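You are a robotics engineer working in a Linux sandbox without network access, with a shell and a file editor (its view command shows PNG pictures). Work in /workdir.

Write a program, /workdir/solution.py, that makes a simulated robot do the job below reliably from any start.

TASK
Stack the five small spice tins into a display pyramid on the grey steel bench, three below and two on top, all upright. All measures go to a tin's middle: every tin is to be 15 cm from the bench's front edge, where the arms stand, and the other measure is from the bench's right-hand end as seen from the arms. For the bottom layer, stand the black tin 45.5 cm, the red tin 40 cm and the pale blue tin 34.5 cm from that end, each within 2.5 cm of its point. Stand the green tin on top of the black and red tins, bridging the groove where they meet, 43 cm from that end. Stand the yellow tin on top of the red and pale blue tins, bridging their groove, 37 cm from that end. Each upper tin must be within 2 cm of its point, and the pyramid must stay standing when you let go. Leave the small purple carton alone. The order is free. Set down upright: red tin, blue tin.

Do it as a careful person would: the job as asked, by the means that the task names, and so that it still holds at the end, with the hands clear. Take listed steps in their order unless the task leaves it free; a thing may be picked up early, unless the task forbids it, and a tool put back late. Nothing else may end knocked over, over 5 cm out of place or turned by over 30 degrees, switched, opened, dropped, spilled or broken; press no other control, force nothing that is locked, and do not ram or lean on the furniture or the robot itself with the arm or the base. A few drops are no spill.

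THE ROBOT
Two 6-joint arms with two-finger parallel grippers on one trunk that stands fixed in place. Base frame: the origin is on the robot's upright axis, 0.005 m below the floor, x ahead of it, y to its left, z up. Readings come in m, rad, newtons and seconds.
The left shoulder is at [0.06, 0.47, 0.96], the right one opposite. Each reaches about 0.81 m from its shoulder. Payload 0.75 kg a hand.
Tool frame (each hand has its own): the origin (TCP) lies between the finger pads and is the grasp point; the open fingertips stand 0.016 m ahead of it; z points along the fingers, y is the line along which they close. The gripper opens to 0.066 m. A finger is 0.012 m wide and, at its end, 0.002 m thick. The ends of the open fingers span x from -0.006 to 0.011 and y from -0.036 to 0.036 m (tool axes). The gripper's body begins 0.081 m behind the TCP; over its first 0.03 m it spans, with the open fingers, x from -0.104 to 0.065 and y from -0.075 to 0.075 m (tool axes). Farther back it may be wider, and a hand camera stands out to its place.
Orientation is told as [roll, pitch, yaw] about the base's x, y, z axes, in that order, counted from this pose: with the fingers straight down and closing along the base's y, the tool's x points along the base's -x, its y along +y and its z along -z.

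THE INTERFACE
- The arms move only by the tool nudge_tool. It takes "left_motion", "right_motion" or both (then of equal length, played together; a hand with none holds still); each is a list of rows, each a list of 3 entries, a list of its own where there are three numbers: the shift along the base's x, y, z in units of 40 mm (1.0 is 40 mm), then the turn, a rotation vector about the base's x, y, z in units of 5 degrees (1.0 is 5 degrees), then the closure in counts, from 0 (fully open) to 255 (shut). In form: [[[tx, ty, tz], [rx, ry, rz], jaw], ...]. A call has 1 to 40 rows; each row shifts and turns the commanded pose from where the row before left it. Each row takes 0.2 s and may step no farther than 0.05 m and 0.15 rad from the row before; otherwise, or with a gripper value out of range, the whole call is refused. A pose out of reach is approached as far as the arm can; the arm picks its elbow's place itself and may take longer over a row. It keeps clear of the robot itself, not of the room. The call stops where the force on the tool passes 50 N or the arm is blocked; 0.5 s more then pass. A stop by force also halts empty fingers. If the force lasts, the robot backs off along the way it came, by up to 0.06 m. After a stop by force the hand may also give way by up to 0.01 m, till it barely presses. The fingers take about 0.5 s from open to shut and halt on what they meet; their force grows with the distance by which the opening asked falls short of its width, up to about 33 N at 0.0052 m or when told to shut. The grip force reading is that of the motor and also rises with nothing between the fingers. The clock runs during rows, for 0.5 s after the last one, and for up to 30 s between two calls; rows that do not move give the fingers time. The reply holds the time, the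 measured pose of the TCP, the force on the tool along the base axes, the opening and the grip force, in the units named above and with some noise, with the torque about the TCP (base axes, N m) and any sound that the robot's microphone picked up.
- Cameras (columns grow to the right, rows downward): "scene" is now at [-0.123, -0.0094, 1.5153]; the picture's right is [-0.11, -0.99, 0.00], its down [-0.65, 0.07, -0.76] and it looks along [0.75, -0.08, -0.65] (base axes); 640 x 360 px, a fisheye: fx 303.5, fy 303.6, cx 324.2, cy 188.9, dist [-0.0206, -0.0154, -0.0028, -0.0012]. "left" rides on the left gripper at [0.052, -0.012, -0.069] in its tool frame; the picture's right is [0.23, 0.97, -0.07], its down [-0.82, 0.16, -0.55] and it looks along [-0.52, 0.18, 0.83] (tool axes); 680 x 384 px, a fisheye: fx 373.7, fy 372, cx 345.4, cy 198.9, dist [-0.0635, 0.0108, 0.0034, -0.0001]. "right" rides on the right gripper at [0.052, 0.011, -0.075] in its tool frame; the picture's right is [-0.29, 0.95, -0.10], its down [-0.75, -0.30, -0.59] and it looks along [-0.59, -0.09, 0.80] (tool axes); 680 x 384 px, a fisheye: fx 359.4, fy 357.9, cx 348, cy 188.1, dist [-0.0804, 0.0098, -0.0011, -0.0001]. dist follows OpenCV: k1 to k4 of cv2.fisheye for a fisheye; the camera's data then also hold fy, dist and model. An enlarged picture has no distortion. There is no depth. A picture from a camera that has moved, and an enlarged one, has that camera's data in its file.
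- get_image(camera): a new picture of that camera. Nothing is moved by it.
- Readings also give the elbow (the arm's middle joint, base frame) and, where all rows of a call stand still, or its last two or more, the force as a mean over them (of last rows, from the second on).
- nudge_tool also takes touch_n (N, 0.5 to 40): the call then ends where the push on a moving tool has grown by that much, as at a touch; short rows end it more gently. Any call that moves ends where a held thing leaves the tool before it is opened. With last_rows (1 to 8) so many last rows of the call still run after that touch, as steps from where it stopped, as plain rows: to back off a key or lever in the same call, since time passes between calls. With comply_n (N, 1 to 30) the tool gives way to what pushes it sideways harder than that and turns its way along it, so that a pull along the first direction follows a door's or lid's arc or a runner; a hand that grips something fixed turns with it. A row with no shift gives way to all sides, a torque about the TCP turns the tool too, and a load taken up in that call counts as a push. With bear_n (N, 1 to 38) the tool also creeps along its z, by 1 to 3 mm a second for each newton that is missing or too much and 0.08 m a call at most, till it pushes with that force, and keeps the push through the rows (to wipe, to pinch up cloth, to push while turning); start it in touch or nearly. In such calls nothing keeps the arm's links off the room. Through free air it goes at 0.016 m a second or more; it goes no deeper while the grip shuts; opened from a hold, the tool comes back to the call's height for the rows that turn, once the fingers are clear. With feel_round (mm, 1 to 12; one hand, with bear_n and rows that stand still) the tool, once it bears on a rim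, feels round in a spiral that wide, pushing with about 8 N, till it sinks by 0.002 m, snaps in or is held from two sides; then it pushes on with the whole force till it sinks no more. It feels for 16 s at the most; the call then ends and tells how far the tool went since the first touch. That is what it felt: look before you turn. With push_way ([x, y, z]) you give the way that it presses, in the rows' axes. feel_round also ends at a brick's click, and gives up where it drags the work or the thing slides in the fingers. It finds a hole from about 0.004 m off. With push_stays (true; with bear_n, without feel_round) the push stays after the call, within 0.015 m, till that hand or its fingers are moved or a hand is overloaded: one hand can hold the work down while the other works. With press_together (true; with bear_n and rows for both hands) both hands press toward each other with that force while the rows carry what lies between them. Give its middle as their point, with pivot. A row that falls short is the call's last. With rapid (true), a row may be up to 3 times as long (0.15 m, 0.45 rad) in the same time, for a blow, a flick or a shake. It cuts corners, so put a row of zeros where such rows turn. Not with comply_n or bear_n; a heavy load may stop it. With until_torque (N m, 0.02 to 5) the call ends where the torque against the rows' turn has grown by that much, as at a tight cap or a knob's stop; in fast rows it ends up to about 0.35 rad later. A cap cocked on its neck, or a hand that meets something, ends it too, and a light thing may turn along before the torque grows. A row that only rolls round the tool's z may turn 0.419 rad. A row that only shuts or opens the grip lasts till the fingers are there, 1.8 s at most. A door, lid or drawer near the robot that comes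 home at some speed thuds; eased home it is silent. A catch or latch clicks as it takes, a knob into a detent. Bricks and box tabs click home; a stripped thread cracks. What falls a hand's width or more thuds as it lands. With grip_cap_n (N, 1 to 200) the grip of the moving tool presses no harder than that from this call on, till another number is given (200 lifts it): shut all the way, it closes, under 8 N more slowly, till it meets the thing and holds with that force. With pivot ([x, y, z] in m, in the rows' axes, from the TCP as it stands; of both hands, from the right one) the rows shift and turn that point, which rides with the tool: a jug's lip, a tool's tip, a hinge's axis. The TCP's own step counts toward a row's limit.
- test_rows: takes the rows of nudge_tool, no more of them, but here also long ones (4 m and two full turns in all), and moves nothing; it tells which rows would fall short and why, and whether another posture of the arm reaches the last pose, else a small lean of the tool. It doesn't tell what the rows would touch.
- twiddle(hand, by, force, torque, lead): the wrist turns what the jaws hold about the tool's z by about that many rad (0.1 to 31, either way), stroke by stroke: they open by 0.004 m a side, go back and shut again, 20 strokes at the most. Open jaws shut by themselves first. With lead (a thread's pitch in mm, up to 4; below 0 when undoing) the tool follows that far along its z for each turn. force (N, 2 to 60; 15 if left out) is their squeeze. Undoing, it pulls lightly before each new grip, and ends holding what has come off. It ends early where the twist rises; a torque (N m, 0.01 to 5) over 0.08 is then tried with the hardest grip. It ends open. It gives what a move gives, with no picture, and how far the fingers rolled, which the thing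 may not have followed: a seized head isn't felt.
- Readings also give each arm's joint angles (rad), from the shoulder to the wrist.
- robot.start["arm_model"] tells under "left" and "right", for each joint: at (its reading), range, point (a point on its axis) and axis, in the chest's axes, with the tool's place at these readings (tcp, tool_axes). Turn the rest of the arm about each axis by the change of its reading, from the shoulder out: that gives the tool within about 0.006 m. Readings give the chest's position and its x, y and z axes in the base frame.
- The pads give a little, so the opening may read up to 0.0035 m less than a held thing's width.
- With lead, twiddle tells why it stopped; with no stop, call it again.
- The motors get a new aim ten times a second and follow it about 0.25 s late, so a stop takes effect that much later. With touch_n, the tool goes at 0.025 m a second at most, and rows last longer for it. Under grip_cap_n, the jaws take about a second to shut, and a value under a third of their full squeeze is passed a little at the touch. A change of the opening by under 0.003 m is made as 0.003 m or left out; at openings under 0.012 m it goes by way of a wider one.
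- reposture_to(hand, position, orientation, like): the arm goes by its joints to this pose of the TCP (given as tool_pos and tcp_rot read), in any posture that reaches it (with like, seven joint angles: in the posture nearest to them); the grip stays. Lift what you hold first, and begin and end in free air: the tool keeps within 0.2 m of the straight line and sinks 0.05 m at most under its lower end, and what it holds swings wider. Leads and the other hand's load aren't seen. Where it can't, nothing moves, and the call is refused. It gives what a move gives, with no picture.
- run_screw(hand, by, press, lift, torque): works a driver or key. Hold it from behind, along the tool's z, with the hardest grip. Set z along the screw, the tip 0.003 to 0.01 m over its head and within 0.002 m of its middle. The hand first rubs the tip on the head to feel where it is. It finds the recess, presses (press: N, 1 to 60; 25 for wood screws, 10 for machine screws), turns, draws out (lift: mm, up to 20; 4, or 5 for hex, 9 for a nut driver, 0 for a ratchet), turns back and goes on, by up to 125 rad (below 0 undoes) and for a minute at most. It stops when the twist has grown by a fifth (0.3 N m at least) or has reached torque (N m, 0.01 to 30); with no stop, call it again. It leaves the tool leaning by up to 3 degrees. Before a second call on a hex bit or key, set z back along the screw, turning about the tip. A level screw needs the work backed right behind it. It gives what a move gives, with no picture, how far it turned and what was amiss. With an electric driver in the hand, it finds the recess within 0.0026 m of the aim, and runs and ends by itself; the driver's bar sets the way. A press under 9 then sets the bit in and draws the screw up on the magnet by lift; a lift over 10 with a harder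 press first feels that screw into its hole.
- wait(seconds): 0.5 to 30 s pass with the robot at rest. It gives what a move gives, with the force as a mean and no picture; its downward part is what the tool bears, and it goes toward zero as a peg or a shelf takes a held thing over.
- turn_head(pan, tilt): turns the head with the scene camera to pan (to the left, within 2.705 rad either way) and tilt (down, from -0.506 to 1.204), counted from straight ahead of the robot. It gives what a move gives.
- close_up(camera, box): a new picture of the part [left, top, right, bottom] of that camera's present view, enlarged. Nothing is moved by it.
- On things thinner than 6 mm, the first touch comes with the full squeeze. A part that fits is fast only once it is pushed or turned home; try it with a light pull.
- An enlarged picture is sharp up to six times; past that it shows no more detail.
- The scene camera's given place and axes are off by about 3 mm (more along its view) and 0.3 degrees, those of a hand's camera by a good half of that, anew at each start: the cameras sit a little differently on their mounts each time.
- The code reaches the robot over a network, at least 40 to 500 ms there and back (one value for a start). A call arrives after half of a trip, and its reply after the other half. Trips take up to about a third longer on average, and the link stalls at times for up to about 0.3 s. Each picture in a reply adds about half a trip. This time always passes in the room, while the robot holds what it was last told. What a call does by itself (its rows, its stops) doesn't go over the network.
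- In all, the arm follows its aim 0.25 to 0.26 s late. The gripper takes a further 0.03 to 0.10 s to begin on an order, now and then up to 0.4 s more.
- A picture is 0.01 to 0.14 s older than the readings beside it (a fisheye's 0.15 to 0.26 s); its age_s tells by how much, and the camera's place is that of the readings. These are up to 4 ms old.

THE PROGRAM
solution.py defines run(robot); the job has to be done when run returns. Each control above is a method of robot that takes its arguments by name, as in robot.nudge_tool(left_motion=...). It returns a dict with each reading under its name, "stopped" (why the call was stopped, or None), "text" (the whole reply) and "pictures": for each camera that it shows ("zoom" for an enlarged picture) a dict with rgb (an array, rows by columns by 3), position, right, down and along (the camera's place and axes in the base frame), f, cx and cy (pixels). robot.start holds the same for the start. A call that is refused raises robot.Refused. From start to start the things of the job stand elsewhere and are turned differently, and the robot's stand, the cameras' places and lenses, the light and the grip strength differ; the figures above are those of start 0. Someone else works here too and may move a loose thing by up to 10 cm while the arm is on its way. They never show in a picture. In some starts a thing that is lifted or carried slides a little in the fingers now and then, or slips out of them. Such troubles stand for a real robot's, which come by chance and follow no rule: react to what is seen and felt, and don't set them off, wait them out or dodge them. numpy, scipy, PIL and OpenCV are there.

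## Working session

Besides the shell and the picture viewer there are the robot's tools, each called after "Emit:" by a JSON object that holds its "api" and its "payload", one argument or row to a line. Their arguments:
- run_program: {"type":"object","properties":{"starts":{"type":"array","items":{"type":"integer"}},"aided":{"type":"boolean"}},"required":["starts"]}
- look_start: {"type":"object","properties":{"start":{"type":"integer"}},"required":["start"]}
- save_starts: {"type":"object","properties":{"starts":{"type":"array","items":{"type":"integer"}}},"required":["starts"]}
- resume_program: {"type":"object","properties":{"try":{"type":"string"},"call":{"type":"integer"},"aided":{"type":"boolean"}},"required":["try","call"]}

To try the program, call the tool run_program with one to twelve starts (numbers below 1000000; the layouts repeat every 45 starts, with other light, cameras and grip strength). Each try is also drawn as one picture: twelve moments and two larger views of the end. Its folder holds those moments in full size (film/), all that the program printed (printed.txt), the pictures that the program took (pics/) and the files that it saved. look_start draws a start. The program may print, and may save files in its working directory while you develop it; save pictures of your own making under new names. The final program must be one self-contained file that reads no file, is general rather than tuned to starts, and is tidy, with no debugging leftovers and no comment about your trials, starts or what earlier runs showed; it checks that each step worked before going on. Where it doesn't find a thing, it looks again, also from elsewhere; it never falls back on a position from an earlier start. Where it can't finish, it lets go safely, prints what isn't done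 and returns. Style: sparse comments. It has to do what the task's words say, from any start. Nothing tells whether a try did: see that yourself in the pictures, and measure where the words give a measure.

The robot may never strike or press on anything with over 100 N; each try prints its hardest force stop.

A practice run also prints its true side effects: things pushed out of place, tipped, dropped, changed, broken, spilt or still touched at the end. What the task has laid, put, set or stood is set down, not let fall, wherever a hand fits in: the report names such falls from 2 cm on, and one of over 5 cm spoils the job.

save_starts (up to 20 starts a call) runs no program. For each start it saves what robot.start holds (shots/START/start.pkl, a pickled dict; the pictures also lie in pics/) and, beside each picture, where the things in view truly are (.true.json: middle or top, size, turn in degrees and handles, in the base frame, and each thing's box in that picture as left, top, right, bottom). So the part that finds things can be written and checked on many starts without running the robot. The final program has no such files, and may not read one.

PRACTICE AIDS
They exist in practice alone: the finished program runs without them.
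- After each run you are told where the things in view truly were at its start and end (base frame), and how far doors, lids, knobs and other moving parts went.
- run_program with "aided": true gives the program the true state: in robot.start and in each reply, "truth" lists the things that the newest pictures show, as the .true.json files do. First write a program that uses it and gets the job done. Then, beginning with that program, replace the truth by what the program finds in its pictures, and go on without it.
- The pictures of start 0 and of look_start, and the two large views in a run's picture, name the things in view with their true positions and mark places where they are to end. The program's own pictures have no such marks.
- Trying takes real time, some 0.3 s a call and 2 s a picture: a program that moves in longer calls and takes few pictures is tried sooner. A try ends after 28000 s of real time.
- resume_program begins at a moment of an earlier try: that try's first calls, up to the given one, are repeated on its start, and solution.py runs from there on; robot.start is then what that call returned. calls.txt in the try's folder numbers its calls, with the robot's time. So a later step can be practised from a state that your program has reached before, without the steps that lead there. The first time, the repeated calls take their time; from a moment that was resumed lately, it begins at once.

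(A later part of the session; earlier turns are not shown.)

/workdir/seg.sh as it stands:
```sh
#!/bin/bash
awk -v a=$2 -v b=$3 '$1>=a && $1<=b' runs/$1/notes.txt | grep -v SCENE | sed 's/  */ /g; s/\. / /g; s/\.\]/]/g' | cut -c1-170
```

```bash
cd /workdir; for r in 6 11; do grep "MOVED\|PLAN\|surprise [0-9][0-9]\|surprise [5-9]" runs/010_start$r/notes.txt | cut -c1-120; done; ./seg.sh 010_start6 62 135
```

```text
19 MOVED pea pod [0.768, 0.271, 0.921] [0.768, 0.166, 0.921] 16
19 MOVED pea pod [0.768, 0.166, 0.921] [0.794, 0.271, 0.921] 16
19 MOVED pea pod [0.794, 0.271, 0.921] [0.794, 0.166, 0.921] 17
19 MOVED pea pod [0.794, 0.166, 0.921] [0.82, 0.271, 0.921] 17
19 MOVED walnut [0.764, 0.399, 0.928] [0.761, 0.449, 0.93] 77
19 MOVED walnut [0.761, 0.449, 0.93] [0.807, 0.401, 0.93] 77
19 MOVED pea pod [0.82, 0.271, 0.921] [0.768, 0.271, 0.921] 16
19 MOVED pea pod [0.768, 0.271, 0.921] [0.768, 0.166, 0.921] 16
19 MOVED pea pod [0.768, 0.166, 0.921] [0.794, 0.271, 0.921] 16
19 MOVED walnut [0.807, 0.401, 0.93] [0.764, 0.399, 0.928] 89
19 MOVED pea pod [0.794, 0.271, 0.921] [0.794, 0.166, 0.921] 17
19 MOVED pea pod [0.794, 0.166, 0.921] [0.82, 0.271, 0.921] 17
19 MOVED walnut [0.764, 0.399, 0.928] [0.761, 0.449, 0.93] 77
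19 MOVED walnut [0.761, 0.449, 0.93] [0.807, 0.401, 0.93] 77
23 MOVED pea pod [0.82, 0.271, 0.921] [0.768, 0.166, 0.921] 16
23 MOVED pea pod [0.768, 0.166, 0.921] [0.768, 0.271, 0.921] 16
23 MOVED pea pod [0.768, 0.271, 0.921] [0.794, 0.166, 0.921] 17
23 MOVED pea pod [0.794, 0.166, 0.921] [0.794, 0.271, 0.921] 16
23 MOVED pea pod [0.794, 0.271, 0.921] [0.82, 0.166, 0.921] 16
23 MOVED pea pod [0.82, 0.166, 0.921] [0.82, 0.271, 0.921] 17
23 MOVED walnut [0.807, 0.401, 0.93] [0.764, 0.399, 0.928] 89
23 MOVED pea pod [0.82, 0.271, 0.921] [0.846, 0.166, 0.921] 16
23 MOVED pea pod [0.846, 0.166, 0.921] [0.768, 0.166, 0.921] 16
23 MOVED pea pod [0.768, 0.166, 0.921] [0.768, 0.271, 0.921] 16
23 MOVED pea pod [0.768, 0.271, 0.921] [0.794, 0.166, 0.921] 17
23 MOVED pea pod [0.794, 0.166, 0.921] [0.794, 0.271, 0.921] 16
23 MOVED pea pod [0.794, 0.271, 0.921] [0.82, 0.166, 0.921] 16
23 MOVED pea pod [0.82, 0.166, 0.921] [0.82, 0.271, 0.921] 17
23 MOVED pea pod [0.82, 0.271, 0.921] [0.846, 0.166, 0.921] 16
34 MOVED plum [0.826, -0.342, 0.94] [0.831, -0.415, 0.939] 77
34 MOVED plum [0.831, -0.415, 0.939] [0.838, -0.489, 0.938] 78
34 MOVED plum [0.838, -0.489, 0.938] [0.89, -0.337, 0.938] 89
34 MOVED plum [0.89, -0.337, 0.938] [0.896, -0.409, 0.941] 77
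34 MOVED plum [0.896, -0.409, 0.941] [0.903, -0.482, 0.94] 77
34 MOVED plum [0.903, -0.482, 0.94] [0.826, -0.342, 0.94] 77
34 MOVED plum [0.826, -0.342, 0.94] [0.831, -0.415, 0.939] 77
34 MOVED plum [0.831, -0.415, 0.939] [0.838, -0.489, 0.938] 78
34 MOVED plum [0.838, -0.489, 0.938] [0.89, -0.337, 0.938] 89
34 MOVED plum [0.89, -0.337, 0.938] [0.896, -0.409, 0.941] 77
34 MOVED plum [0.896, -0.409, 0.941] [0.903, -0.482, 0.94] 77
39 MOVED plum [0.903, -0.482, 0.94] [0.826, -0.342, 0.94] 77
39 MOVED plum [0.826, -0.342, 0.94] [0.831, -0.415, 0.939] 77
39 MOVED plum [0.831, -0.415, 0.939] [0.838, -0.489, 0.938] 78
39 MOVED plum [0.838, -0.489, 0.938] [0.89, -0.337, 0.938] 89
39 MOVED plum [0.89, -0.337, 0.938] [0.896, -0.409, 0.941] 77
39 MOVED plum [0.896, -0.409, 0.941] [0.903, -0.482, 0.94] 77
39 MOVED plum [0.903, -0.482, 0.94] [0.826, -0.342, 0.94] 77
39 MOVED plum [0.826, -0.342, 0.94] [0.831, -0.415, 0.939] 77
39 MOVED plum [0.831, -0.415, 0.939] [0.838, -0.489, 0.938] 78
39 MOVED plum [0.838, -0.489, 0.938] [0.89, -0.337, 0.938] 89
39 MOVED plum [0.89, -0.337, 0.938] [0.896, -0.409, 0.941] 77
39 MOVED plum [0.896, -0.409, 0.941] [0.903, -0.482, 0.94] 77
44 PLAN black left to [725.  55.] [0. 0. 1.] pick [ 4. 30.] put [-38.  30.] cost 19.1 cpu 12
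53 MOVED pea pod [0.846, 0.166, 0.921] [0.768, 0.166, 0.921] 16
53 MOVED pea pod [0.768, 0.166, 0.921] [0.794, 0.166, 0.921] 17
53 MOVED pea pod [0.794, 0.166, 0.921] [0.768, 0.271, 0.921] 16
53 MOVED pea pod [0.768, 0.271, 0.921] [0.82, 0.166, 0.921] 16
53 MOVED pea pod [0.82, 0.166, 0.921] [0.794, 0.271, 0.921] 16
53 MOVED pea pod [0.794, 0.271, 0.921] [0.846, 0.166, 0.921] 16
53 MOVED pea pod [0.846, 0.166, 0.921] [0.82, 0.271, 0.921] 17
53 MOVED pea pod [0.82, 0.271, 0.921] [0.768, 0.166, 0.921] 16
53 MOVED pea pod [0.768, 0.166, 0.921] [0.794, 0.166, 0.921] 17
53 MOVED pea pod [0.794, 0.166, 0.921] [0.768, 0.271, 0.921] 16
53 MOVED pea pod [0.768, 0.271, 0.921] [0.82, 0.166, 0.921] 16
53 MOVED pea pod [0.82, 0.166, 0.921] [0.794, 0.271, 0.921] 16
53 MOVED pea pod [0.794, 0.271, 0.921] [0.846, 0.166, 0.921] 16
53 MOVED pea pod [0.846, 0.166, 0.921] [0.82, 0.271, 0.921] 17
56 MOVED pea pod [0.82, 0.271, 0.921] [0.768, 0.166, 0.921] 16
56 MOVED pea pod [0.768, 0.166, 0.921] [0.794, 0.166, 0.921] 17
56 MOVED pea pod [0.794, 0.166, 0.921] [0.768, 0.271, 0.921] 16
56 MOVED pea pod [0.768, 0.271, 0.921] [0.82, 0.166, 0.921] 16
56 MOVED pea pod [0.82, 0.166, 0.921] [0.794, 0.271, 0.921] 16
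56 MOVED pea pod [0.794, 0.271, 0.921] [0.846, 0.166, 0.921] 16
56 MOVED pea pod [0.846, 0.166, 0.921] [0.82, 0.271, 0.921] 17
58 MOVED pea pod [0.82, 0.271, 0.921] [0.768, 0.166, 0.921] 16
58 MOVED pea pod [0.768, 0.166, 0.921] [0.794, 0.166, 0.921] 17
58 MOVED pea pod [0.794, 0.166, 0.921] [0.768, 0.271, 0.921] 16
58 MOVED pea pod [0.768, 0.271, 0.921] [0.82, 0.166, 0.921] 16
58 MOVED pea pod [0.82, 0.166, 0.921] [0.794, 0.271, 0.921] 16
58 MOVED pea pod [0.794, 0.271, 0.921] [0.846, 0.166, 0.921] 16
58 MOVED pea pod [0.846, 0.166, 0.921] [0.82, 0.271, 0.921] 17
60 MOVED pea pod [0.82, 0.271, 0.921] [0.768, 0.166, 0.921] 16
60 MOVED pea pod [0.768, 0.166, 0.921] [0.794, 0.166, 0.921] 17
60 MOVED pea pod [0.794, 0.166, 0.921] [0.768, 0.271, 0.921] 16
60 MOVED pea pod [0.768, 0.271, 0.921] [0.82, 0.166, 0.921] 16
60 MOVED pea pod [0.82, 0.166, 0.921] [0.794, 0.271, 0.921] 16
60 MOVED pea pod [0.794, 0.271, 0.921] [0.846, 0.166, 0.921] 16
60 MOVED pea pod [0.846, 0.166, 0.921] [0.82, 0.271, 0.921] 17
61 MOVED pea pod [0.82, 0.271, 0.921] [0.768, 0.166, 0.921] 16
61 MOVED pea pod [0.768, 0.166, 0.921] [0.794, 0.166, 0.921] 17
61 MOVED pea pod [0.794, 0.166, 0.921] [0.768, 0.271, 0.921] 16
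61 MOVED pea pod [0.768, 0.271, 0.921] [0.82, 0.166, 0.921] 16
61 MOVED pea pod [0.82, 0.166, 0.921] [0.794, 0.271, 0.921] 16
61 MOVED pea pod [0.794, 0.271, 0.921] [0.846, 0.166, 0.921] 16
61 MOVED pea pod [0.846, 0.166, 0.921] [0.82, 0.271, 0.921] 17
62 MOVED pea pod [0.82, 0.271, 0.921] [0.768, 0.166, 0.921] 16
62 MOVED pea pod [0.768, 0.166, 0.921] [0.794, 0.166, 0.921] 17
62 MOVED pea pod [0.794, 0.166, 0.921] [0.768, 0.271, 0.921] 16
62 MOVED pea pod [0.768, 0.271, 0.921] [0.82, 0.166, 0.921] 16
62 MOVED pea pod [0.82, 0.166, 0.921] [0.794, 0.271, 0.921] 16
62 MOVED pea pod [0.794, 0.271, 0.921] [0.846, 0.166, 0.921] 16
62 MOVED pea pod [0.846, 0.166, 0.921] [0.82, 0.271, 0.921] 17
63 MOVED pea pod [0.82, 0.271, 0.921] [0.768, 0.166, 0.921] 16
63 MOVED pea pod [0.768, 0.166, 0.921] [0.794, 0.166, 0.921] 17
63 MOVED pea pod [0.794, 0.166, 0.921] [0.768, 0.271, 0.921] 16
63 MOVED pea pod [0.768, 0.271, 0.921] [0.82, 0.166, 0.921] 16
63 MOVED pea pod [0.82, 0.166, 0.921] [0.794, 0.271, 0.921] 16
63 MOVED pea pod [0.794, 0.271, 0.921] [0.846, 0.166, 0.921] 16
63 MOVED pea pod [0.846, 0.166, 0.921] [0.82, 0.271, 0.921] 17
65 MOVED pea pod [0.82, 0.271, 0.921] [0.768, 0.166, 0.921] 16
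65 MOVED pea pod [0.768, 0.166, 0.921] [0.794, 0.166, 0.921] 17
65 MOVED pea pod [0.794, 0.166, 0.921] [0.768, 0.271, 0.921] 16
65 MOVED pea pod [0.768, 0.271, 0.921] [0.82, 0.166, 0.921] 16
65 MOVED pea pod [0.82, 0.166, 0.921] [0.794, 0.271, 0.921] 16
65 MOVED pea pod [0.794, 0.271, 0.921] [0.846, 0.166, 0.921] 16
65 MOVED pea pod [0.846, 0.166, 0.921] [0.82, 0.271, 0.921] 17
67 MOVED pea pod [0.82, 0.271, 0.921] [0.768, 0.166, 0.921] 16
67 MOVED pea pod [0.768, 0.166, 0.921] [0.794, 0.166, 0.921] 17
67 MOVED pea pod [0.794, 0.166, 0.921] [0.768, 0.271, 0.921] 16
67 MOVED pea pod [0.768, 0.271, 0.921] [0.82, 0.166, 0.921] 16
67 MOVED pea pod [0.82, 0.166, 0.921] [0.794, 0.271, 0.921] 16
67 MOVED pea pod [0.794, 0.271, 0.921] [0.846, 0.166, 0.921] 16
67 MOVED pea pod [0.846, 0.166, 0.921] [0.82, 0.271, 0.921] 17
67 MOVED pea pod [0.82, 0.271, 0.921] [0.768, 0.166, 0.921] 16
67 MOVED pea pod [0.768, 0.166, 0.921] [0.794, 0.166, 0.921] 17
67 MOVED pea pod [0.794, 0.166, 0.921] [0.768, 0.271, 0.921] 16
67 MOVED pea pod [0.768, 0.271, 0.921] [0.82, 0.166, 0.921] 16
67 MOVED pea pod [0.82, 0.166, 0.921] [0.794, 0.271, 0.921] 16
67 MOVED pea pod [0.794, 0.271, 0.921] [0.846, 0.166, 0.921] 16
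67 MOVED pea pod [0.846, 0.166, 0.921] [0.82, 0.271, 0.921] 17
70 MOVED pea pod [0.82, 0.271, 0.921] [0.768, 0.166, 0.921] 16
70 MOVED pea pod [0.768, 0.166, 0.921] [0.794, 0.166, 0.921] 17
70 MOVED pea pod [0.794, 0.166, 0.921] [0.768, 0.271, 0.921] 16
70 MOVED pea pod [0.768, 0.271, 0.921] [0.82, 0.166, 0.921] 16
70 MOVED pea pod [0.82, 0.166, 0.921] [0.794, 0.271, 0.921] 16
70 MOVED pea pod [0.794, 0.271, 0.921] [0.846, 0.166, 0.921] 16
70 MOVED pea pod [0.846, 0.166, 0.921] [0.82, 0.271, 0.921] 17
70 MOVED pea pod [0.82, 0.271, 0.921] [0.768, 0.166, 0.921] 16
70 MOVED pea pod [0.768, 0.166, 0.921] [0.794, 0.166, 0.921] 17
70 MOVED pea pod [0.794, 0.166, 0.921] [0.768, 0.271, 0.921] 16
70 MOVED pea pod [0.768, 0.271, 0.921] [0.82, 0.166, 0.921] 16
70 MOVED pea pod [0.82, 0.166, 0.921] [0.794, 0.271, 0.921] 16
70 MOVED pea pod [0.794, 0.271, 0.921] [0.846, 0.166, 0.921] 16
70 MOVED pea pod [0.846, 0.166, 0.921] [0.82, 0.271, 0.921] 17
71 MOVED pea pod [0.82, 0.271, 0.921] [0.768, 0.166, 0.921] 16
71 MOVED pea pod [0.768, 0.166, 0.921] [0.794, 0.166, 0.921] 17
71 MOVED pea pod [0.794, 0.166, 0.921] [0.768, 0.271, 0.921] 16
71 MOVED pea pod [0.768, 0.271, 0.921] [0.82, 0.166, 0.921] 16
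71 MOVED pea pod [0.82, 0.166, 0.921] [0.794, 0.271, 0.921] 16
71 MOVED pea pod [0.794, 0.271, 0.921] [0.846, 0.166, 0.921] 16
71 MOVED pea pod [0.846, 0.166, 0.921] [0.82, 0.271, 0.921] 17
73 MOVED pea pod [0.82, 0.271, 0.921] [0.768, 0.166, 0.921] 16
73 MOVED pea pod [0.768, 0.166, 0.921] [0.794, 0.166, 0.921] 17
73 MOVED pea pod [0.794, 0.166, 0.921] [0.768, 0.271, 0.921] 16
73 MOVED pea pod [0.768, 0.271, 0.921] [0.82, 0.166, 0.921] 16
73 MOVED pea pod [0.82, 0.166, 0.921] [0.794, 0.271, 0.921] 16
73 MOVED pea pod [0.794, 0.271, 0.921] [0.846, 0.166, 0.921] 16
73 MOVED pea pod [0.846, 0.166, 0.921] [0.82, 0.271, 0.921] 17
74 MOVED pea pod [0.82, 0.271, 0.921] [0.768, 0.166, 0.921] 16
74 MOVED pea pod [0.768, 0.166, 0.921] [0.794, 0.166, 0.921] 17
74 MOVED pea pod [0.794, 0.166, 0.921] [0.768, 0.271, 0.921] 16
74 MOVED pea pod [0.768, 0.271, 0.921] [0.82, 0.166, 0.921] 16
74 MOVED pea pod [0.82, 0.166, 0.921] [0.794, 0.271, 0.921] 16
74 MOVED pea pod [0.794, 0.271, 0.921] [0.846, 0.166, 0.921] 16
74 MOVED pea pod [0.846, 0.166, 0.921] [0.82, 0.271, 0.921] 17
74 MOVED pea pod [0.82, 0.271, 0.921] [0.768, 0.166, 0.921] 16
74 MOVED pea pod [0.768, 0.166, 0.921] [0.794, 0.166, 0.921] 17
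74 MOVED pea pod [0.794, 0.166, 0.921] [0.768, 0.271, 0.921] 16
74 MOVED pea pod [0.768, 0.271, 0.921] [0.82, 0.166, 0.921] 16
74 MOVED pea pod [0.82, 0.166, 0.921] [0.794, 0.271, 0.921] 16
74 MOVED pea pod [0.794, 0.271, 0.921] [0.846, 0.166, 0.921] 16
74 MOVED pea pod [0.846, 0.166, 0.921] [0.82, 0.271, 0.921] 17
76 MOVED pea pod [0.82, 0.271, 0.921] [0.768, 0.166, 0.921] 16
76 MOVED pea pod [0.768, 0.166, 0.921] [0.794, 0.166, 0.921] 17
76 MOVED pea pod [0.794, 0.166, 0.921] [0.768, 0.271, 0.921] 16
76 MOVED pea pod [0.768, 0.271, 0.921] [0.82, 0.166, 0.921] 16
76 MOVED pea pod [0.82, 0.166, 0.921] [0.794, 0.271, 0.921] 16
76 MOVED pea pod [0.794, 0.271, 0.921] [0.846, 0.166, 0.921] 16
76 MOVED pea pod [0.846, 0.166, 0.921] [0.82, 0.271, 0.921] 17
76 MOVED pea pod [0.82, 0.271, 0.921] [0.768, 0.166, 0.921] 16
76 MOVED pea pod [0.768, 0.166, 0.921] [0.794, 0.166, 0.921] 17
76 MOVED pea pod [0.794, 0.166, 0.921] [0.768, 0.271, 0.921] 16
76 MOVED pea pod [0.768, 0.271, 0.921] [0.82, 0.166, 0.921] 16
76 MOVED pea pod [0.82, 0.166, 0.921] [0.794, 0.271, 0.921] 16
76 MOVED pea pod [0.794, 0.271, 0.921] [0.846, 0.166, 0.921] 16
76 MOVED pea pod [0.846, 0.166, 0.921] [0.82, 0.271, 0.921] 17
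78 MOVED pea pod [0.82, 0.271, 0.921] [0.768, 0.166, 0.921] 16
78 MOVED pea pod [0.768, 0.166, 0.921] [0.794, 0.166, 0.921] 17
78 MOVED pea pod [0.794, 0.166, 0.921] [0.768, 0.271, 0.921] 16
78 MOVED pea pod [0.768, 0.271, 0.921] [0.82, 0.166, 0.921] 16
78 MOVED pea pod [0.82, 0.166, 0.921] [0.794, 0.271, 0.921] 16
78 MOVED pea pod [0.794, 0.271, 0.921] [0.846, 0.166, 0.921] 16
78 MOVED pea pod [0.846, 0.166, 0.921] [0.82, 0.271, 0.921] 17
80 MOVED pea pod [0.82, 0.271, 0.921] [0.768, 0.166, 0.921] 16
80 MOVED pea pod [0.768, 0.166, 0.921] [0.794, 0.166, 0.921] 17
80 MOVED pea pod [0.794, 0.166, 0.921] [0.768, 0.271, 0.921] 16
80 MOVED pea pod [0.768, 0.271, 0.921] [0.82, 0.166, 0.921] 16
80 MOVED pea pod [0.82, 0.166, 0.921] [0.794, 0.271, 0.921] 16
80 MOVED pea pod [0.794, 0.271, 0.921] [0.846, 0.166, 0.921] 16
80 MOVED pea pod [0.846, 0.166, 0.921] [0.82, 0.271, 0.921] 17
82 MOVED pea pod [0.82, 0.271, 0.921] [0.768, 0.166, 0.921] 16
82 MOVED pea pod [0.768, 0.166, 0.921] [0.794, 0.166, 0.921] 17
82 MOVED pea pod [0.794, 0.166, 0.921] [0.768, 0.271, 0.921] 16
82 MOVED pea pod [0.768, 0.271, 0.921] [0.82, 0.166, 0.921] 16
82 MOVED pea pod [0.82, 0.166, 0.921] [0.794, 0.271, 0.921] 16
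82 MOVED pea pod [0.794, 0.271, 0.921] [0.846, 0.166, 0.921] 16
82 MOVED pea pod [0.846, 0.166, 0.921] [0.82, 0.271, 0.921] 17
88 PLAN black right to [455. 150.] [0. 0. 1.] pick [31. 60.] put [ 8. 60.] cost 13.8 cpu 17
97 MOVED pea pod [0.82, 0.271, 0.921] [0.768, 0.166, 0.921] 16
97 MOVED pea pod [0.768, 0.166, 0.921] [0.794, 0.166, 0.921] 17
97 MOVED pea pod [0.794, 0.166, 0.921] [0.768, 0.271, 0.921] 16
97 MOVED pea pod [0.768, 0.271, 0.921] [0.82, 0.166, 0.921] 16
97 MOVED pea pod [0.82, 0.166, 0.921] [0.794, 0.271, 0.921] 16
97 MOVED pea pod [0.794, 0.271, 0.921] [0.846, 0.166, 0.921] 16
97 MOVED pea pod [0.846, 0.166, 0.921] [0.768, 0.166, 0.921] 16
97 MOVED pea pod [0.768, 0.166, 0.921] [0.794, 0.166, 0.921] 17
97 MOVED pea pod [0.794, 0.166, 0.921] [0.768, 0.271, 0.921] 16
97 MOVED pea pod [0.768, 0.271, 0.921] [0.82, 0.166, 0.921] 16
97 MOVED pea pod [0.82, 0.166, 0.921] [0.794, 0.271, 0.921] 16
97 MOVED pea pod [0.794, 0.271, 0.921] [0.846, 0.166, 0.921] 16
101 MOVED pea pod [0.846, 0.166, 0.921] [0.768, 0.166, 0.921] 16
101 MOVED pea pod [0.768, 0.166, 0.921] [0.794, 0.166, 0.921] 17
101 MOVED pea pod [0.794, 0.166, 0.921] [0.768, 0.271, 0.921] 16
101 MOVED pea pod [0.768, 0.271, 0.921] [0.82, 0.166, 0.921] 16
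101 MOVED pea pod [0.82, 0.166, 0.921] [0.794, 0.271, 0.921] 16
101 MOVED pea pod [0.794, 0.271, 0.921] [0.846, 0.166, 0.921] 16
101 MOVED pea pod [0.846, 0.166, 0.921] [0.82, 0.271, 0.921] 17
102 MOVED pea pod [0.82, 0.271, 0.921] [0.768, 0.166, 0.921] 16
102 MOVED pea pod [0.768, 0.166, 0.921] [0.794, 0.166, 0.921] 17
102 MOVED pea pod [0.794, 0.166, 0.921] [0.768, 0.271, 0.921] 16
102 MOVED pea pod [0.768, 0.271, 0.921] [0.82, 0.166, 0.921] 16
102 MOVED pea pod [0.82, 0.166, 0.921] [0.794, 0.271, 0.921] 16
102 MOVED pea pod [0.794, 0.271, 0.921] [0.846, 0.166, 0.921] 16
102 MOVED pea pod [0.846, 0.166, 0.921] [0.82, 0.271, 0.921] 17
104 MOVED pea pod [0.82, 0.271, 0.921] [0.768, 0.166, 0.921] 16
104 MOVED pea pod [0.768, 0.166, 0.921] [0.794, 0.166, 0.921] 17
< truncated lines 238-2666 >
... [0.846, 0.166, 0.921] 16
71 MOVED pea pod [0.846, 0.166, 0.921] [0.82, 0.271, 0.921] 17
71 l [527 100 967] [-38 29] miss [ 0 -1.8 -2 ] lag [ 1 0 -6] s-1.0 sp72 F [ 2 -2 6] [0.529, 0.101, 0.956] 0
73 MOVED pea pod [0.82, 0.271, 0.921] [0.768, 0.166, 0.921] 16
73 MOVED pea pod [0.768, 0.166, 0.921] [0.794, 0.166, 0.921] 17
73 MOVED pea pod [0.794, 0.166, 0.921] [0.768, 0.271, 0.921] 16
73 MOVED pea pod [0.768, 0.271, 0.921] [0.82, 0.166, 0.921] 16
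73 MOVED pea pod [0.82, 0.166, 0.921] [0.794, 0.271, 0.921] 16
73 MOVED pea pod [0.794, 0.271, 0.921] [0.846, 0.166, 0.921] 16
73 MOVED pea pod [0.846, 0.166, 0.921] [0.82, 0.271, 0.921] 17
73 l [527 100 955] [-38 29] miss [-0.3 -1.4 -2.7] lag [ 0 1 -7] s-1.0 sp76 F [-1 2 3] [0.528, 0.101, 0.943] 0
74 MOVED pea pod [0.82, 0.271, 0.921] [0.768, 0.166, 0.921] 16
74 MOVED pea pod [0.768, 0.166, 0.921] [0.794, 0.166, 0.921] 17
74 MOVED pea pod [0.794, 0.166, 0.921] [0.768, 0.271, 0.921] 16
74 MOVED pea pod [0.768, 0.271, 0.921] [0.82, 0.166, 0.921] 16
74 MOVED pea pod [0.82, 0.166, 0.921] [0.794, 0.271, 0.921] 16
74 MOVED pea pod [0.794, 0.271, 0.921] [0.846, 0.166, 0.921] 16
74 MOVED pea pod [0.846, 0.166, 0.921] [0.82, 0.271, 0.921] 17
74 l [527 100 955] [-38 29] miss [-0.9 0 0.6] lag [-0 1 -6] s-0.0 sp76 F [-11 8 -6] [0.528, 0.103, 0.947] 1
74 MOVED pea pod [0.82, 0.271, 0.921] [0.768, 0.166, 0.921] 16
74 MOVED pea pod [0.768, 0.166, 0.921] [0.794, 0.166, 0.921] 17
74 MOVED pea pod [0.794, 0.166, 0.921] [0.768, 0.271, 0.921] 16
74 MOVED pea pod [0.768, 0.271, 0.921] [0.82, 0.166, 0.921] 16
74 MOVED pea pod [0.82, 0.166, 0.921] [0.794, 0.271, 0.921] 16
74 MOVED pea pod [0.794, 0.271, 0.921] [0.846, 0.166, 0.921] 16
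74 MOVED pea pod [0.846, 0.166, 0.921] [0.82, 0.271, 0.921] 17
74 FIT held black 0.61 moved [ 0.1 0 -0 ] [ 0 -0.3 -0 ] vs truth [-3.1 0.1 -0.2]
76 MOVED pea pod [0.82, 0.271, 0.921] [0.768, 0.166, 0.921] 16
76 MOVED pea pod [0.768, 0.166, 0.921] [0.794, 0.166, 0.921] 17
76 MOVED pea pod [0.794, 0.166, 0.921] [0.768, 0.271, 0.921] 16
76 MOVED pea pod [0.768, 0.271, 0.921] [0.82, 0.166, 0.921] 16
76 MOVED pea pod [0.82, 0.166, 0.921] [0.794, 0.271, 0.921] 16
76 MOVED pea pod [0.794, 0.271, 0.921] [0.846, 0.166, 0.921] 16
76 MOVED pea pod [0.846, 0.166, 0.921] [0.82, 0.271, 0.921] 17
76 l [527 100 955] [-38 29] miss [-0.7 -0 -9.2] lag [-0 1 -6] s-0.0 sp76 F [ 13 -10 3] [0.528, 0.103, 0.937] 0
76 MOVED pea pod [0.82, 0.271, 0.921] [0.768, 0.166, 0.921] 16
76 MOVED pea pod [0.768, 0.166, 0.921] [0.794, 0.166, 0.921] 17
76 MOVED pea pod [0.794, 0.166, 0.921] [0.768, 0.271, 0.921] 16
76 MOVED pea pod [0.768, 0.271, 0.921] [0.82, 0.166, 0.921] 16
76 MOVED pea pod [0.82, 0.166, 0.921] [0.794, 0.271, 0.921] 16
76 MOVED pea pod [0.794, 0.271, 0.921] [0.846, 0.166, 0.921] 16
76 MOVED pea pod [0.846, 0.166, 0.921] [0.82, 0.271, 0.921] 17
76 l [527 100 946] [-38 29] miss [-0.1 -0.3 -0.5] lag [ 0 1 -4] s-0.0 sp78 F [10 -9 3] [0.529, 0.103, 0.936] 0
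78 MOVED pea pod [0.82, 0.271, 0.921] [0.768, 0.166, 0.921] 16
78 MOVED pea pod [0.768, 0.166, 0.921] [0.794, 0.166, 0.921] 17
78 MOVED pea pod [0.794, 0.166, 0.921] [0.768, 0.271, 0.921] 16
78 MOVED pea pod [0.768, 0.271, 0.921] [0.82, 0.166, 0.921] 16
78 MOVED pea pod [0.82, 0.166, 0.921] [0.794, 0.271, 0.921] 16
78 MOVED pea pod [0.794, 0.271, 0.921] [0.846, 0.166, 0.921] 16
78 MOVED pea pod [0.846, 0.166, 0.921] [0.82, 0.271, 0.921] 17
78 l [527 100 945] [-38 29] miss [ 0.7 -0.9 0.1] lag [ 1 -0 -1] s-0.0 sp78 F [ 13 -11 8] [0.529, 0.102, 0.937] 1
80 MOVED pea pod [0.82, 0.271, 0.921] [0.768, 0.166, 0.921] 16
80 MOVED pea pod [0.768, 0.166, 0.921] [0.794, 0.166, 0.921] 17
80 MOVED pea pod [0.794, 0.166, 0.921] [0.768, 0.271, 0.921] 16
80 MOVED pea pod [0.768, 0.271, 0.921] [0.82, 0.166, 0.921] 16
80 MOVED pea pod [0.82, 0.166, 0.921] [0.794, 0.271, 0.921] 16
80 MOVED pea pod [0.794, 0.271, 0.921] [0.846, 0.166, 0.921] 16
80 MOVED pea pod [0.846, 0.166, 0.921] [0.82, 0.271, 0.921] 17
82 MOVED pea pod [0.82, 0.271, 0.921] [0.768, 0.166, 0.921] 16
82 MOVED pea pod [0.768, 0.166, 0.921] [0.794, 0.166, 0.921] 17
82 MOVED pea pod [0.794, 0.166, 0.921] [0.768, 0.271, 0.921] 16
82 MOVED pea pod [0.768, 0.271, 0.921] [0.82, 0.166, 0.921] 16
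82 MOVED pea pod [0.82, 0.166, 0.921] [0.794, 0.271, 0.921] 16
82 MOVED pea pod [0.794, 0.271, 0.921] [0.846, 0.166, 0.921] 16
82 MOVED pea pod [0.846, 0.166, 0.921] [0.82, 0.271, 0.921] 17
82 l [ 527 100 1011] [-38 29] miss [-1 0.8 0.4] lag [-1 2 -6] s0.5 sp55 F [-8 5 -8] [0.53, 0.101, 0.936] 0
88 l [ 240 697 1120] [26 17] miss [-1.8 -5.1 7.8] lag [-1 -4 1] s1.0 sp178 F [ -3 -8 -10] [0.53, 0.101, 0.936] 0
88 surprise 3.4 [ 0.3 -0.9 -0.2 1.8 -0.9 0 ]
88 PLAN black right to [455 150] [0 0 1] pick [31 60] put [ 8 60] cost 13.8 cpu 17
97 MOVED pea pod [0.82, 0.271, 0.921] [0.768, 0.166, 0.921] 16
97 MOVED pea pod [0.768, 0.166, 0.921] [0.794, 0.166, 0.921] 17
97 MOVED pea pod [0.794, 0.166, 0.921] [0.768, 0.271, 0.921] 16
97 MOVED pea pod [0.768, 0.271, 0.921] [0.82, 0.166, 0.921] 16
97 MOVED pea pod [0.82, 0.166, 0.921] [0.794, 0.271, 0.921] 16
97 MOVED pea pod [0.794, 0.271, 0.921] [0.846, 0.166, 0.921] 16
97 r [ 450 55 1016] [31 34] miss [ 1.2 -0.5 -10.3] lag [ 1 -1 -10] s-1.0 sp6 F [-17 -28 -8] [0.53, 0.101, 0.936] 0
97 MOVED pea pod [0.846, 0.166, 0.921] [0.768, 0.166, 0.921] 16
97 MOVED pea pod [0.768, 0.166, 0.921] [0.794, 0.166, 0.921] 17
97 MOVED pea pod [0.794, 0.166, 0.921] [0.768, 0.271, 0.921] 16
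97 MOVED pea pod [0.768, 0.271, 0.921] [0.82, 0.166, 0.921] 16
97 MOVED pea pod [0.82, 0.166, 0.921] [0.794, 0.271, 0.921] 16
97 MOVED pea pod [0.794, 0.271, 0.921] [0.846, 0.166, 0.921] 16
97 FIT ahead black 0.64 moved [ 2.7 -2.3 -0.8] [-0.7 0.1 0 ] vs truth [-0.2 -2.6 -0.6]
97 surprise 1.4 [-1.8 1.5 0.5 -0.1 -0.8 0 ]
101 MOVED pea pod [0.846, 0.166, 0.921] [0.768, 0.166, 0.921] 16
101 MOVED pea pod [0.768, 0.166, 0.921] [0.794, 0.166, 0.921] 17
101 MOVED pea pod [0.794, 0.166, 0.921] [0.768, 0.271, 0.921] 16
101 MOVED pea pod [0.768, 0.271, 0.921] [0.82, 0.166, 0.921] 16
101 MOVED pea pod [0.82, 0.166, 0.921] [0.794, 0.271, 0.921] 16
101 MOVED pea pod [0.794, 0.271, 0.921] [0.846, 0.166, 0.921] 16
101 MOVED pea pod [0.846, 0.166, 0.921] [0.82, 0.271, 0.921] 17
101 r [527 100 990] [31 60] miss [-2.3 2 -7.9] lag [-2 2 -8] s1.0 sp7 F [20 33 0] [0.53, 0.101, 0.936] 0
102 MOVED pea pod [0.82, 0.271, 0.921] [0.768, 0.166, 0.921] 16
102 MOVED pea pod [0.768, 0.166, 0.921] [0.794, 0.166, 0.921] 17
102 MOVED pea pod [0.794, 0.166, 0.921] [0.768, 0.271, 0.921] 16
102 MOVED pea pod [0.768, 0.271, 0.921] [0.82, 0.166, 0.921] 16
102 MOVED pea pod [0.82, 0.166, 0.921] [0.794, 0.271, 0.921] 16
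102 MOVED pea pod [0.794, 0.271, 0.921] [0.846, 0.166, 0.921] 16
102 MOVED pea pod [0.846, 0.166, 0.921] [0.82, 0.271, 0.921] 17
102 r [527 100 990] [31 60] miss [-0.5 -0.1 -0.9] lag [-3 2 -9] s0.0 sp7 F [ -9 -14 -5] [0.53, 0.101, 0.936] 0
104 MOVED pea pod [0.82, 0.271, 0.921] [0.768, 0.166, 0.921] 16
104 MOVED pea pod [0.768, 0.166, 0.921] [0.794, 0.166, 0.921] 17
104 MOVED pea pod [0.794, 0.166, 0.921] [0.768, 0.271, 0.921] 16
104 MOVED pea pod [0.768, 0.271, 0.921] [0.82, 0.166, 0.921] 16
104 MOVED pea pod [0.82, 0.166, 0.921] [0.794, 0.271, 0.921] 16
104 MOVED pea pod [0.794, 0.271, 0.921] [0.846, 0.166, 0.921] 16
104 MOVED pea pod [0.846, 0.166, 0.921] [0.82, 0.271, 0.921] 17
104 r [527 100 945] [31 60] miss [ 0.5 -1.6 0.4] lag [-2 0 -7] s-1.0 sp15 F [ 0 -1 4] [0.53, 0.101, 0.936] 0
106 MOVED pea pod [0.82, 0.271, 0.921] [0.768, 0.166, 0.921] 16
106 MOVED pea pod [0.768, 0.166, 0.921] [0.794, 0.166, 0.921] 17
106 MOVED pea pod [0.794, 0.166, 0.921] [0.768, 0.271, 0.921] 16
106 MOVED pea pod [0.768, 0.271, 0.921] [0.82, 0.166, 0.921] 16
106 MOVED pea pod [0.82, 0.166, 0.921] [0.794, 0.271, 0.921] 16
106 MOVED pea pod [0.794, 0.271, 0.921] [0.846, 0.166, 0.921] 16
106 MOVED pea pod [0.846, 0.166, 0.921] [0.82, 0.271, 0.921] 17
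108 MOVED pea pod [0.82, 0.271, 0.921] [0.768, 0.166, 0.921] 16
108 MOVED pea pod [0.768, 0.166, 0.921] [0.794, 0.166, 0.921] 17
108 MOVED pea pod [0.794, 0.166, 0.921] [0.768, 0.271, 0.921] 16
108 MOVED pea pod [0.768, 0.271, 0.921] [0.82, 0.166, 0.921] 16
108 MOVED pea pod [0.82, 0.166, 0.921] [0.794, 0.271, 0.921] 16
108 MOVED pea pod [0.794, 0.271, 0.921] [0.846, 0.166, 0.921] 16
108 MOVED pea pod [0.846, 0.166, 0.921] [0.82, 0.271, 0.921] 17
108 r [527 100 990] [31 60] miss [ 0.1 -1.9 -4.4] lag [ -2 0 -12] s-0.9 sp7 F [-18 -26 -2] [0.529, 0.102, 0.98] 0
108 MOVED pea pod [0.82, 0.271, 0.921] [0.768, 0.166, 0.921] 16
108 MOVED pea pod [0.768, 0.166, 0.921] [0.794, 0.166, 0.921] 17
108 MOVED pea pod [0.794, 0.166, 0.921] [0.768, 0.271, 0.921] 16
108 MOVED pea pod [0.768, 0.271, 0.921] [0.82, 0.166, 0.921] 16
108 MOVED pea pod [0.82, 0.166, 0.921] [0.794, 0.271, 0.921] 16
108 MOVED pea pod [0.794, 0.271, 0.921] [0.846, 0.166, 0.921] 16
108 MOVED pea pod [0.846, 0.166, 0.921] [0.82, 0.271, 0.921] 17
108 FIT held black 0.67 moved [-1.9 0.8 0.3] [-0.4 0.3 -0 ] vs truth [-3.2 -3.1 -0.4]
113 MOVED plum [0.903, -0.482, 0.94] [0.826, -0.342, 0.94] 77
113 MOVED plum [0.826, -0.342, 0.94] [0.89, -0.337, 0.938] 89
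113 MOVED plum [0.89, -0.337, 0.938] [0.831, -0.415, 0.939] 77
113 MOVED pea pod [0.82, 0.271, 0.921] [0.768, 0.166, 0.921] 16
113 MOVED plum [0.831, -0.415, 0.939] [0.896, -0.409, 0.941] 77
113 MOVED pea pod [0.768, 0.166, 0.921] [0.794, 0.166, 0.921] 17
113 r [ 636 -163 972] [ 8 60] miss [ 1.6 -1.1 3.5] lag [-1 1 -4] s-1.0 sp93 F [-1 -2 4] [0.642, -0.159, 0.97] 1
113 MOVED plum [0.896, -0.409, 0.941] [0.826, -0.342, 0.94] 77
113 MOVED plum [0.826, -0.342, 0.94] [0.89, -0.337, 0.938] 89
113 MOVED plum [0.89, -0.337, 0.938] [0.831, -0.415, 0.939] 77
113 MOVED pea pod [0.794, 0.166, 0.921] [0.768, 0.166, 0.921] 16
113 MOVED plum [0.831, -0.415, 0.939] [0.896, -0.409, 0.941] 77
113 MOVED pea pod [0.768, 0.166, 0.921] [0.794, 0.166, 0.921] 17
113 FIT held black 0.70 moved [-0 -0.1 0.1] [0.1 0.3 0 ] vs truth [-5.2 -3.6 -0.2]
115 MOVED plum [0.896, -0.409, 0.941] [0.826, -0.342, 0.94] 77
115 MOVED plum [0.826, -0.342, 0.94] [0.89, -0.337, 0.938] 89
115 MOVED plum [0.89, -0.337, 0.938] [0.831, -0.415, 0.939] 77
115 MOVED pea pod [0.794, 0.166, 0.921] [0.768, 0.166, 0.921] 16
115 MOVED plum [0.831, -0.415, 0.939] [0.896, -0.409, 0.941] 77
115 MOVED pea pod [0.768, 0.166, 0.921] [0.794, 0.166, 0.921] 17
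115 r [ 636 -163 964] [ 8 61] miss [ 2.1 -2.3 3.9] lag [-0 -0 -4] s-1.0 sp96 F [1 2 5] [0.643, -0.16, 0.963] 1
116 MOVED plum [0.896, -0.409, 0.941] [0.826, -0.342, 0.94] 77
116 MOVED plum [0.826, -0.342, 0.94] [0.89, -0.337, 0.938] 89
116 MOVED plum [0.89, -0.337, 0.938] [0.831, -0.415, 0.939] 77
116 MOVED pea pod [0.794, 0.166, 0.921] [0.768, 0.166, 0.921] 16
116 MOVED plum [0.831, -0.415, 0.939] [0.896, -0.409, 0.941] 77
116 MOVED pea pod [0.768, 0.166, 0.921] [0.794, 0.166, 0.921] 17
116 r [ 636 -163 952] [ 8 61] miss [ 2 -1.8 3.1] lag [-0 0 -5] s-1.0 sp98 F [2 2 5] [0.643, -0.16, 0.95] 1
118 MOVED plum [0.896, -0.409, 0.941] [0.826, -0.342, 0.94] 77
118 MOVED plum [0.826, -0.342, 0.94] [0.89, -0.337, 0.938] 89
118 MOVED plum [0.89, -0.337, 0.938] [0.831, -0.415, 0.939] 77
118 MOVED pea pod [0.794, 0.166, 0.921] [0.768, 0.166, 0.921] 16
118 MOVED plum [0.831, -0.415, 0.939] [0.896, -0.409, 0.941] 77
118 MOVED pea pod [0.768, 0.166, 0.921] [0.794, 0.166, 0.921] 17
118 r [ 636 -163 952] [ 8 61] miss [ 1 -2.3 -0.1] lag [ 1 -2 -5] s-0.0 sp98 F [ 8 6 -0] [0.642, -0.16, 0.947] 2
118 MOVED plum [0.896, -0.409, 0.941] [0.826, -0.342, 0.94] 77
118 MOVED plum [0.826, -0.342, 0.94] [0.89, -0.337, 0.938] 89
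118 MOVED plum [0.89, -0.337, 0.938] [0.831, -0.415, 0.939] 77
118 MOVED pea pod [0.794, 0.166, 0.921] [0.768, 0.166, 0.921] 16
118 MOVED plum [0.831, -0.415, 0.939] [0.896, -0.409, 0.941] 77
118 MOVED pea pod [0.768, 0.166, 0.921] [0.794, 0.166, 0.921] 17
118 r [ 636 -163 952] [ 8 61] miss [-0.6 0.7 -0.1] lag [ 0 -2 -5] s-0.0 sp98 F [3 1 0] [0.64, -0.157, 0.947] 2
118 MOVED plum [0.896, -0.409, 0.941] [0.826, -0.342, 0.94] 77
118 MOVED plum [0.826, -0.342, 0.94] [0.89, -0.337, 0.938] 89
118 MOVED plum [0.89, -0.337, 0.938] [0.831, -0.415, 0.939] 77
118 MOVED pea pod [0.794, 0.166, 0.921] [0.768, 0.166, 0.921] 16
118 MOVED plum [0.831, -0.415, 0.939] [0.896, -0.409, 0.941] 77
118 MOVED pea pod [0.768, 0.166, 0.921] [0.794, 0.166, 0.921] 17
118 FIT held black 0.71 moved [-0 -0 -0.2] [ 0 -0.1 -0 ] vs truth [-5.4 -3.8 -1.1]
120 MOVED plum [0.896, -0.409, 0.941] [0.826, -0.342, 0.94] 77
120 MOVED plum [0.826, -0.342, 0.94] [0.89, -0.337, 0.938] 89
120 MOVED plum [0.89, -0.337, 0.938] [0.831, -0.415, 0.939] 77
120 MOVED pea pod [0.794, 0.166, 0.921] [0.768, 0.166, 0.921] 16
120 MOVED pea pod [0.768, 0.166, 0.921] [0.794, 0.166, 0.921] 17
120 MOVED plum [0.831, -0.415, 0.939] [0.896, -0.409, 0.941] 77
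120 r [ 636 -163 952] [ 8 61] miss [-3.2 4.3 -9.6] lag [-2 2 -5] s-0.0 sp98 F [ 8 6 -0] [0.638, -0.153, 0.938] 3
121 MOVED plum [0.896, -0.409, 0.941] [0.826, -0.342, 0.94] 77
121 MOVED plum [0.826, -0.342, 0.94] [0.89, -0.337, 0.938] 89
121 MOVED plum [0.89, -0.337, 0.938] [0.831, -0.415, 0.939] 77
121 MOVED pea pod [0.794, 0.166, 0.921] [0.768, 0.166, 0.921] 16
121 MOVED pea pod [0.768, 0.166, 0.921] [0.794, 0.166, 0.921] 17
121 MOVED plum [0.831, -0.415, 0.939] [0.896, -0.409, 0.941] 77
121 r [ 636 -163 943] [ 8 61] miss [-2.7 5 -0.5] lag [-1 2 -2] s-0.0 sp99 F [ 9 9 -0] [0.639, -0.153, 0.937] 2
122 MOVED plum [0.896, -0.409, 0.941] [0.826, -0.342, 0.94] 77
122 MOVED plum [0.826, -0.342, 0.94] [0.89, -0.337, 0.938] 89
122 MOVED plum [0.89, -0.337, 0.938] [0.831, -0.415, 0.939] 77
122 MOVED pea pod [0.794, 0.166, 0.921] [0.768, 0.166, 0.921] 16
122 MOVED pea pod [0.768, 0.166, 0.921] [0.794, 0.166, 0.921] 17
122 MOVED plum [0.831, -0.415, 0.939] [0.896, -0.409, 0.941] 77
122 r [ 636 -163 942] [ 8 61] miss [-2.3 4.8 -0.1] lag [-0 2 1] s-0.0 sp99 F [13 10 0] [0.639, -0.153, 0.937] 2
124 MOVED plum [0.896, -0.409, 0.941] [0.826, -0.342, 0.94] 77
124 MOVED plum [0.826, -0.342, 0.94] [0.89, -0.337, 0.938] 89
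124 MOVED plum [0.89, -0.337, 0.938] [0.831, -0.415, 0.939] 77
124 MOVED pea pod [0.794, 0.166, 0.921] [0.768, 0.166, 0.921] 16
124 MOVED pea pod [0.768, 0.166, 0.921] [0.794, 0.166, 0.921] 17
124 MOVED plum [0.831, -0.415, 0.939] [0.896, -0.409, 0.941] 77
127 MOVED plum [0.896, -0.409, 0.941] [0.826, -0.342, 0.94] 77
127 MOVED plum [0.826, -0.342, 0.94] [0.89, -0.337, 0.938] 89
127 MOVED plum [0.89, -0.337, 0.938] [0.831, -0.415, 0.939] 77
127 MOVED pea pod [0.794, 0.166, 0.921] [0.768, 0.166, 0.921] 16
127 MOVED plum [0.831, -0.415, 0.939] [0.896, -0.409, 0.941] 77
127 MOVED pea pod [0.768, 0.166, 0.921] [0.794, 0.166, 0.921] 17
127 r [ 636 -163 1009] [ 8 61] miss [-1.7 0.1 -6.3] lag [ -1 -2 -11] s1.0 sp84 F [ 2 -0 -7] [0.64, -0.152, 0.936] 0
132 r [ 240 -697 1120] [-26 17] miss [-3.9 8.1 8.1] lag [-3 6 3] s1.0 sp179 F [ -4 8 -10] [0.64, -0.152, 0.936] 0
132 surprise 8.7 [2.7 2.1 0.3 0.6 2.5 0.1]
132 PLAN black right to [455 150] [0 0 1] pick [29 35] put [28 35] cost 0.7 cpu 22
```

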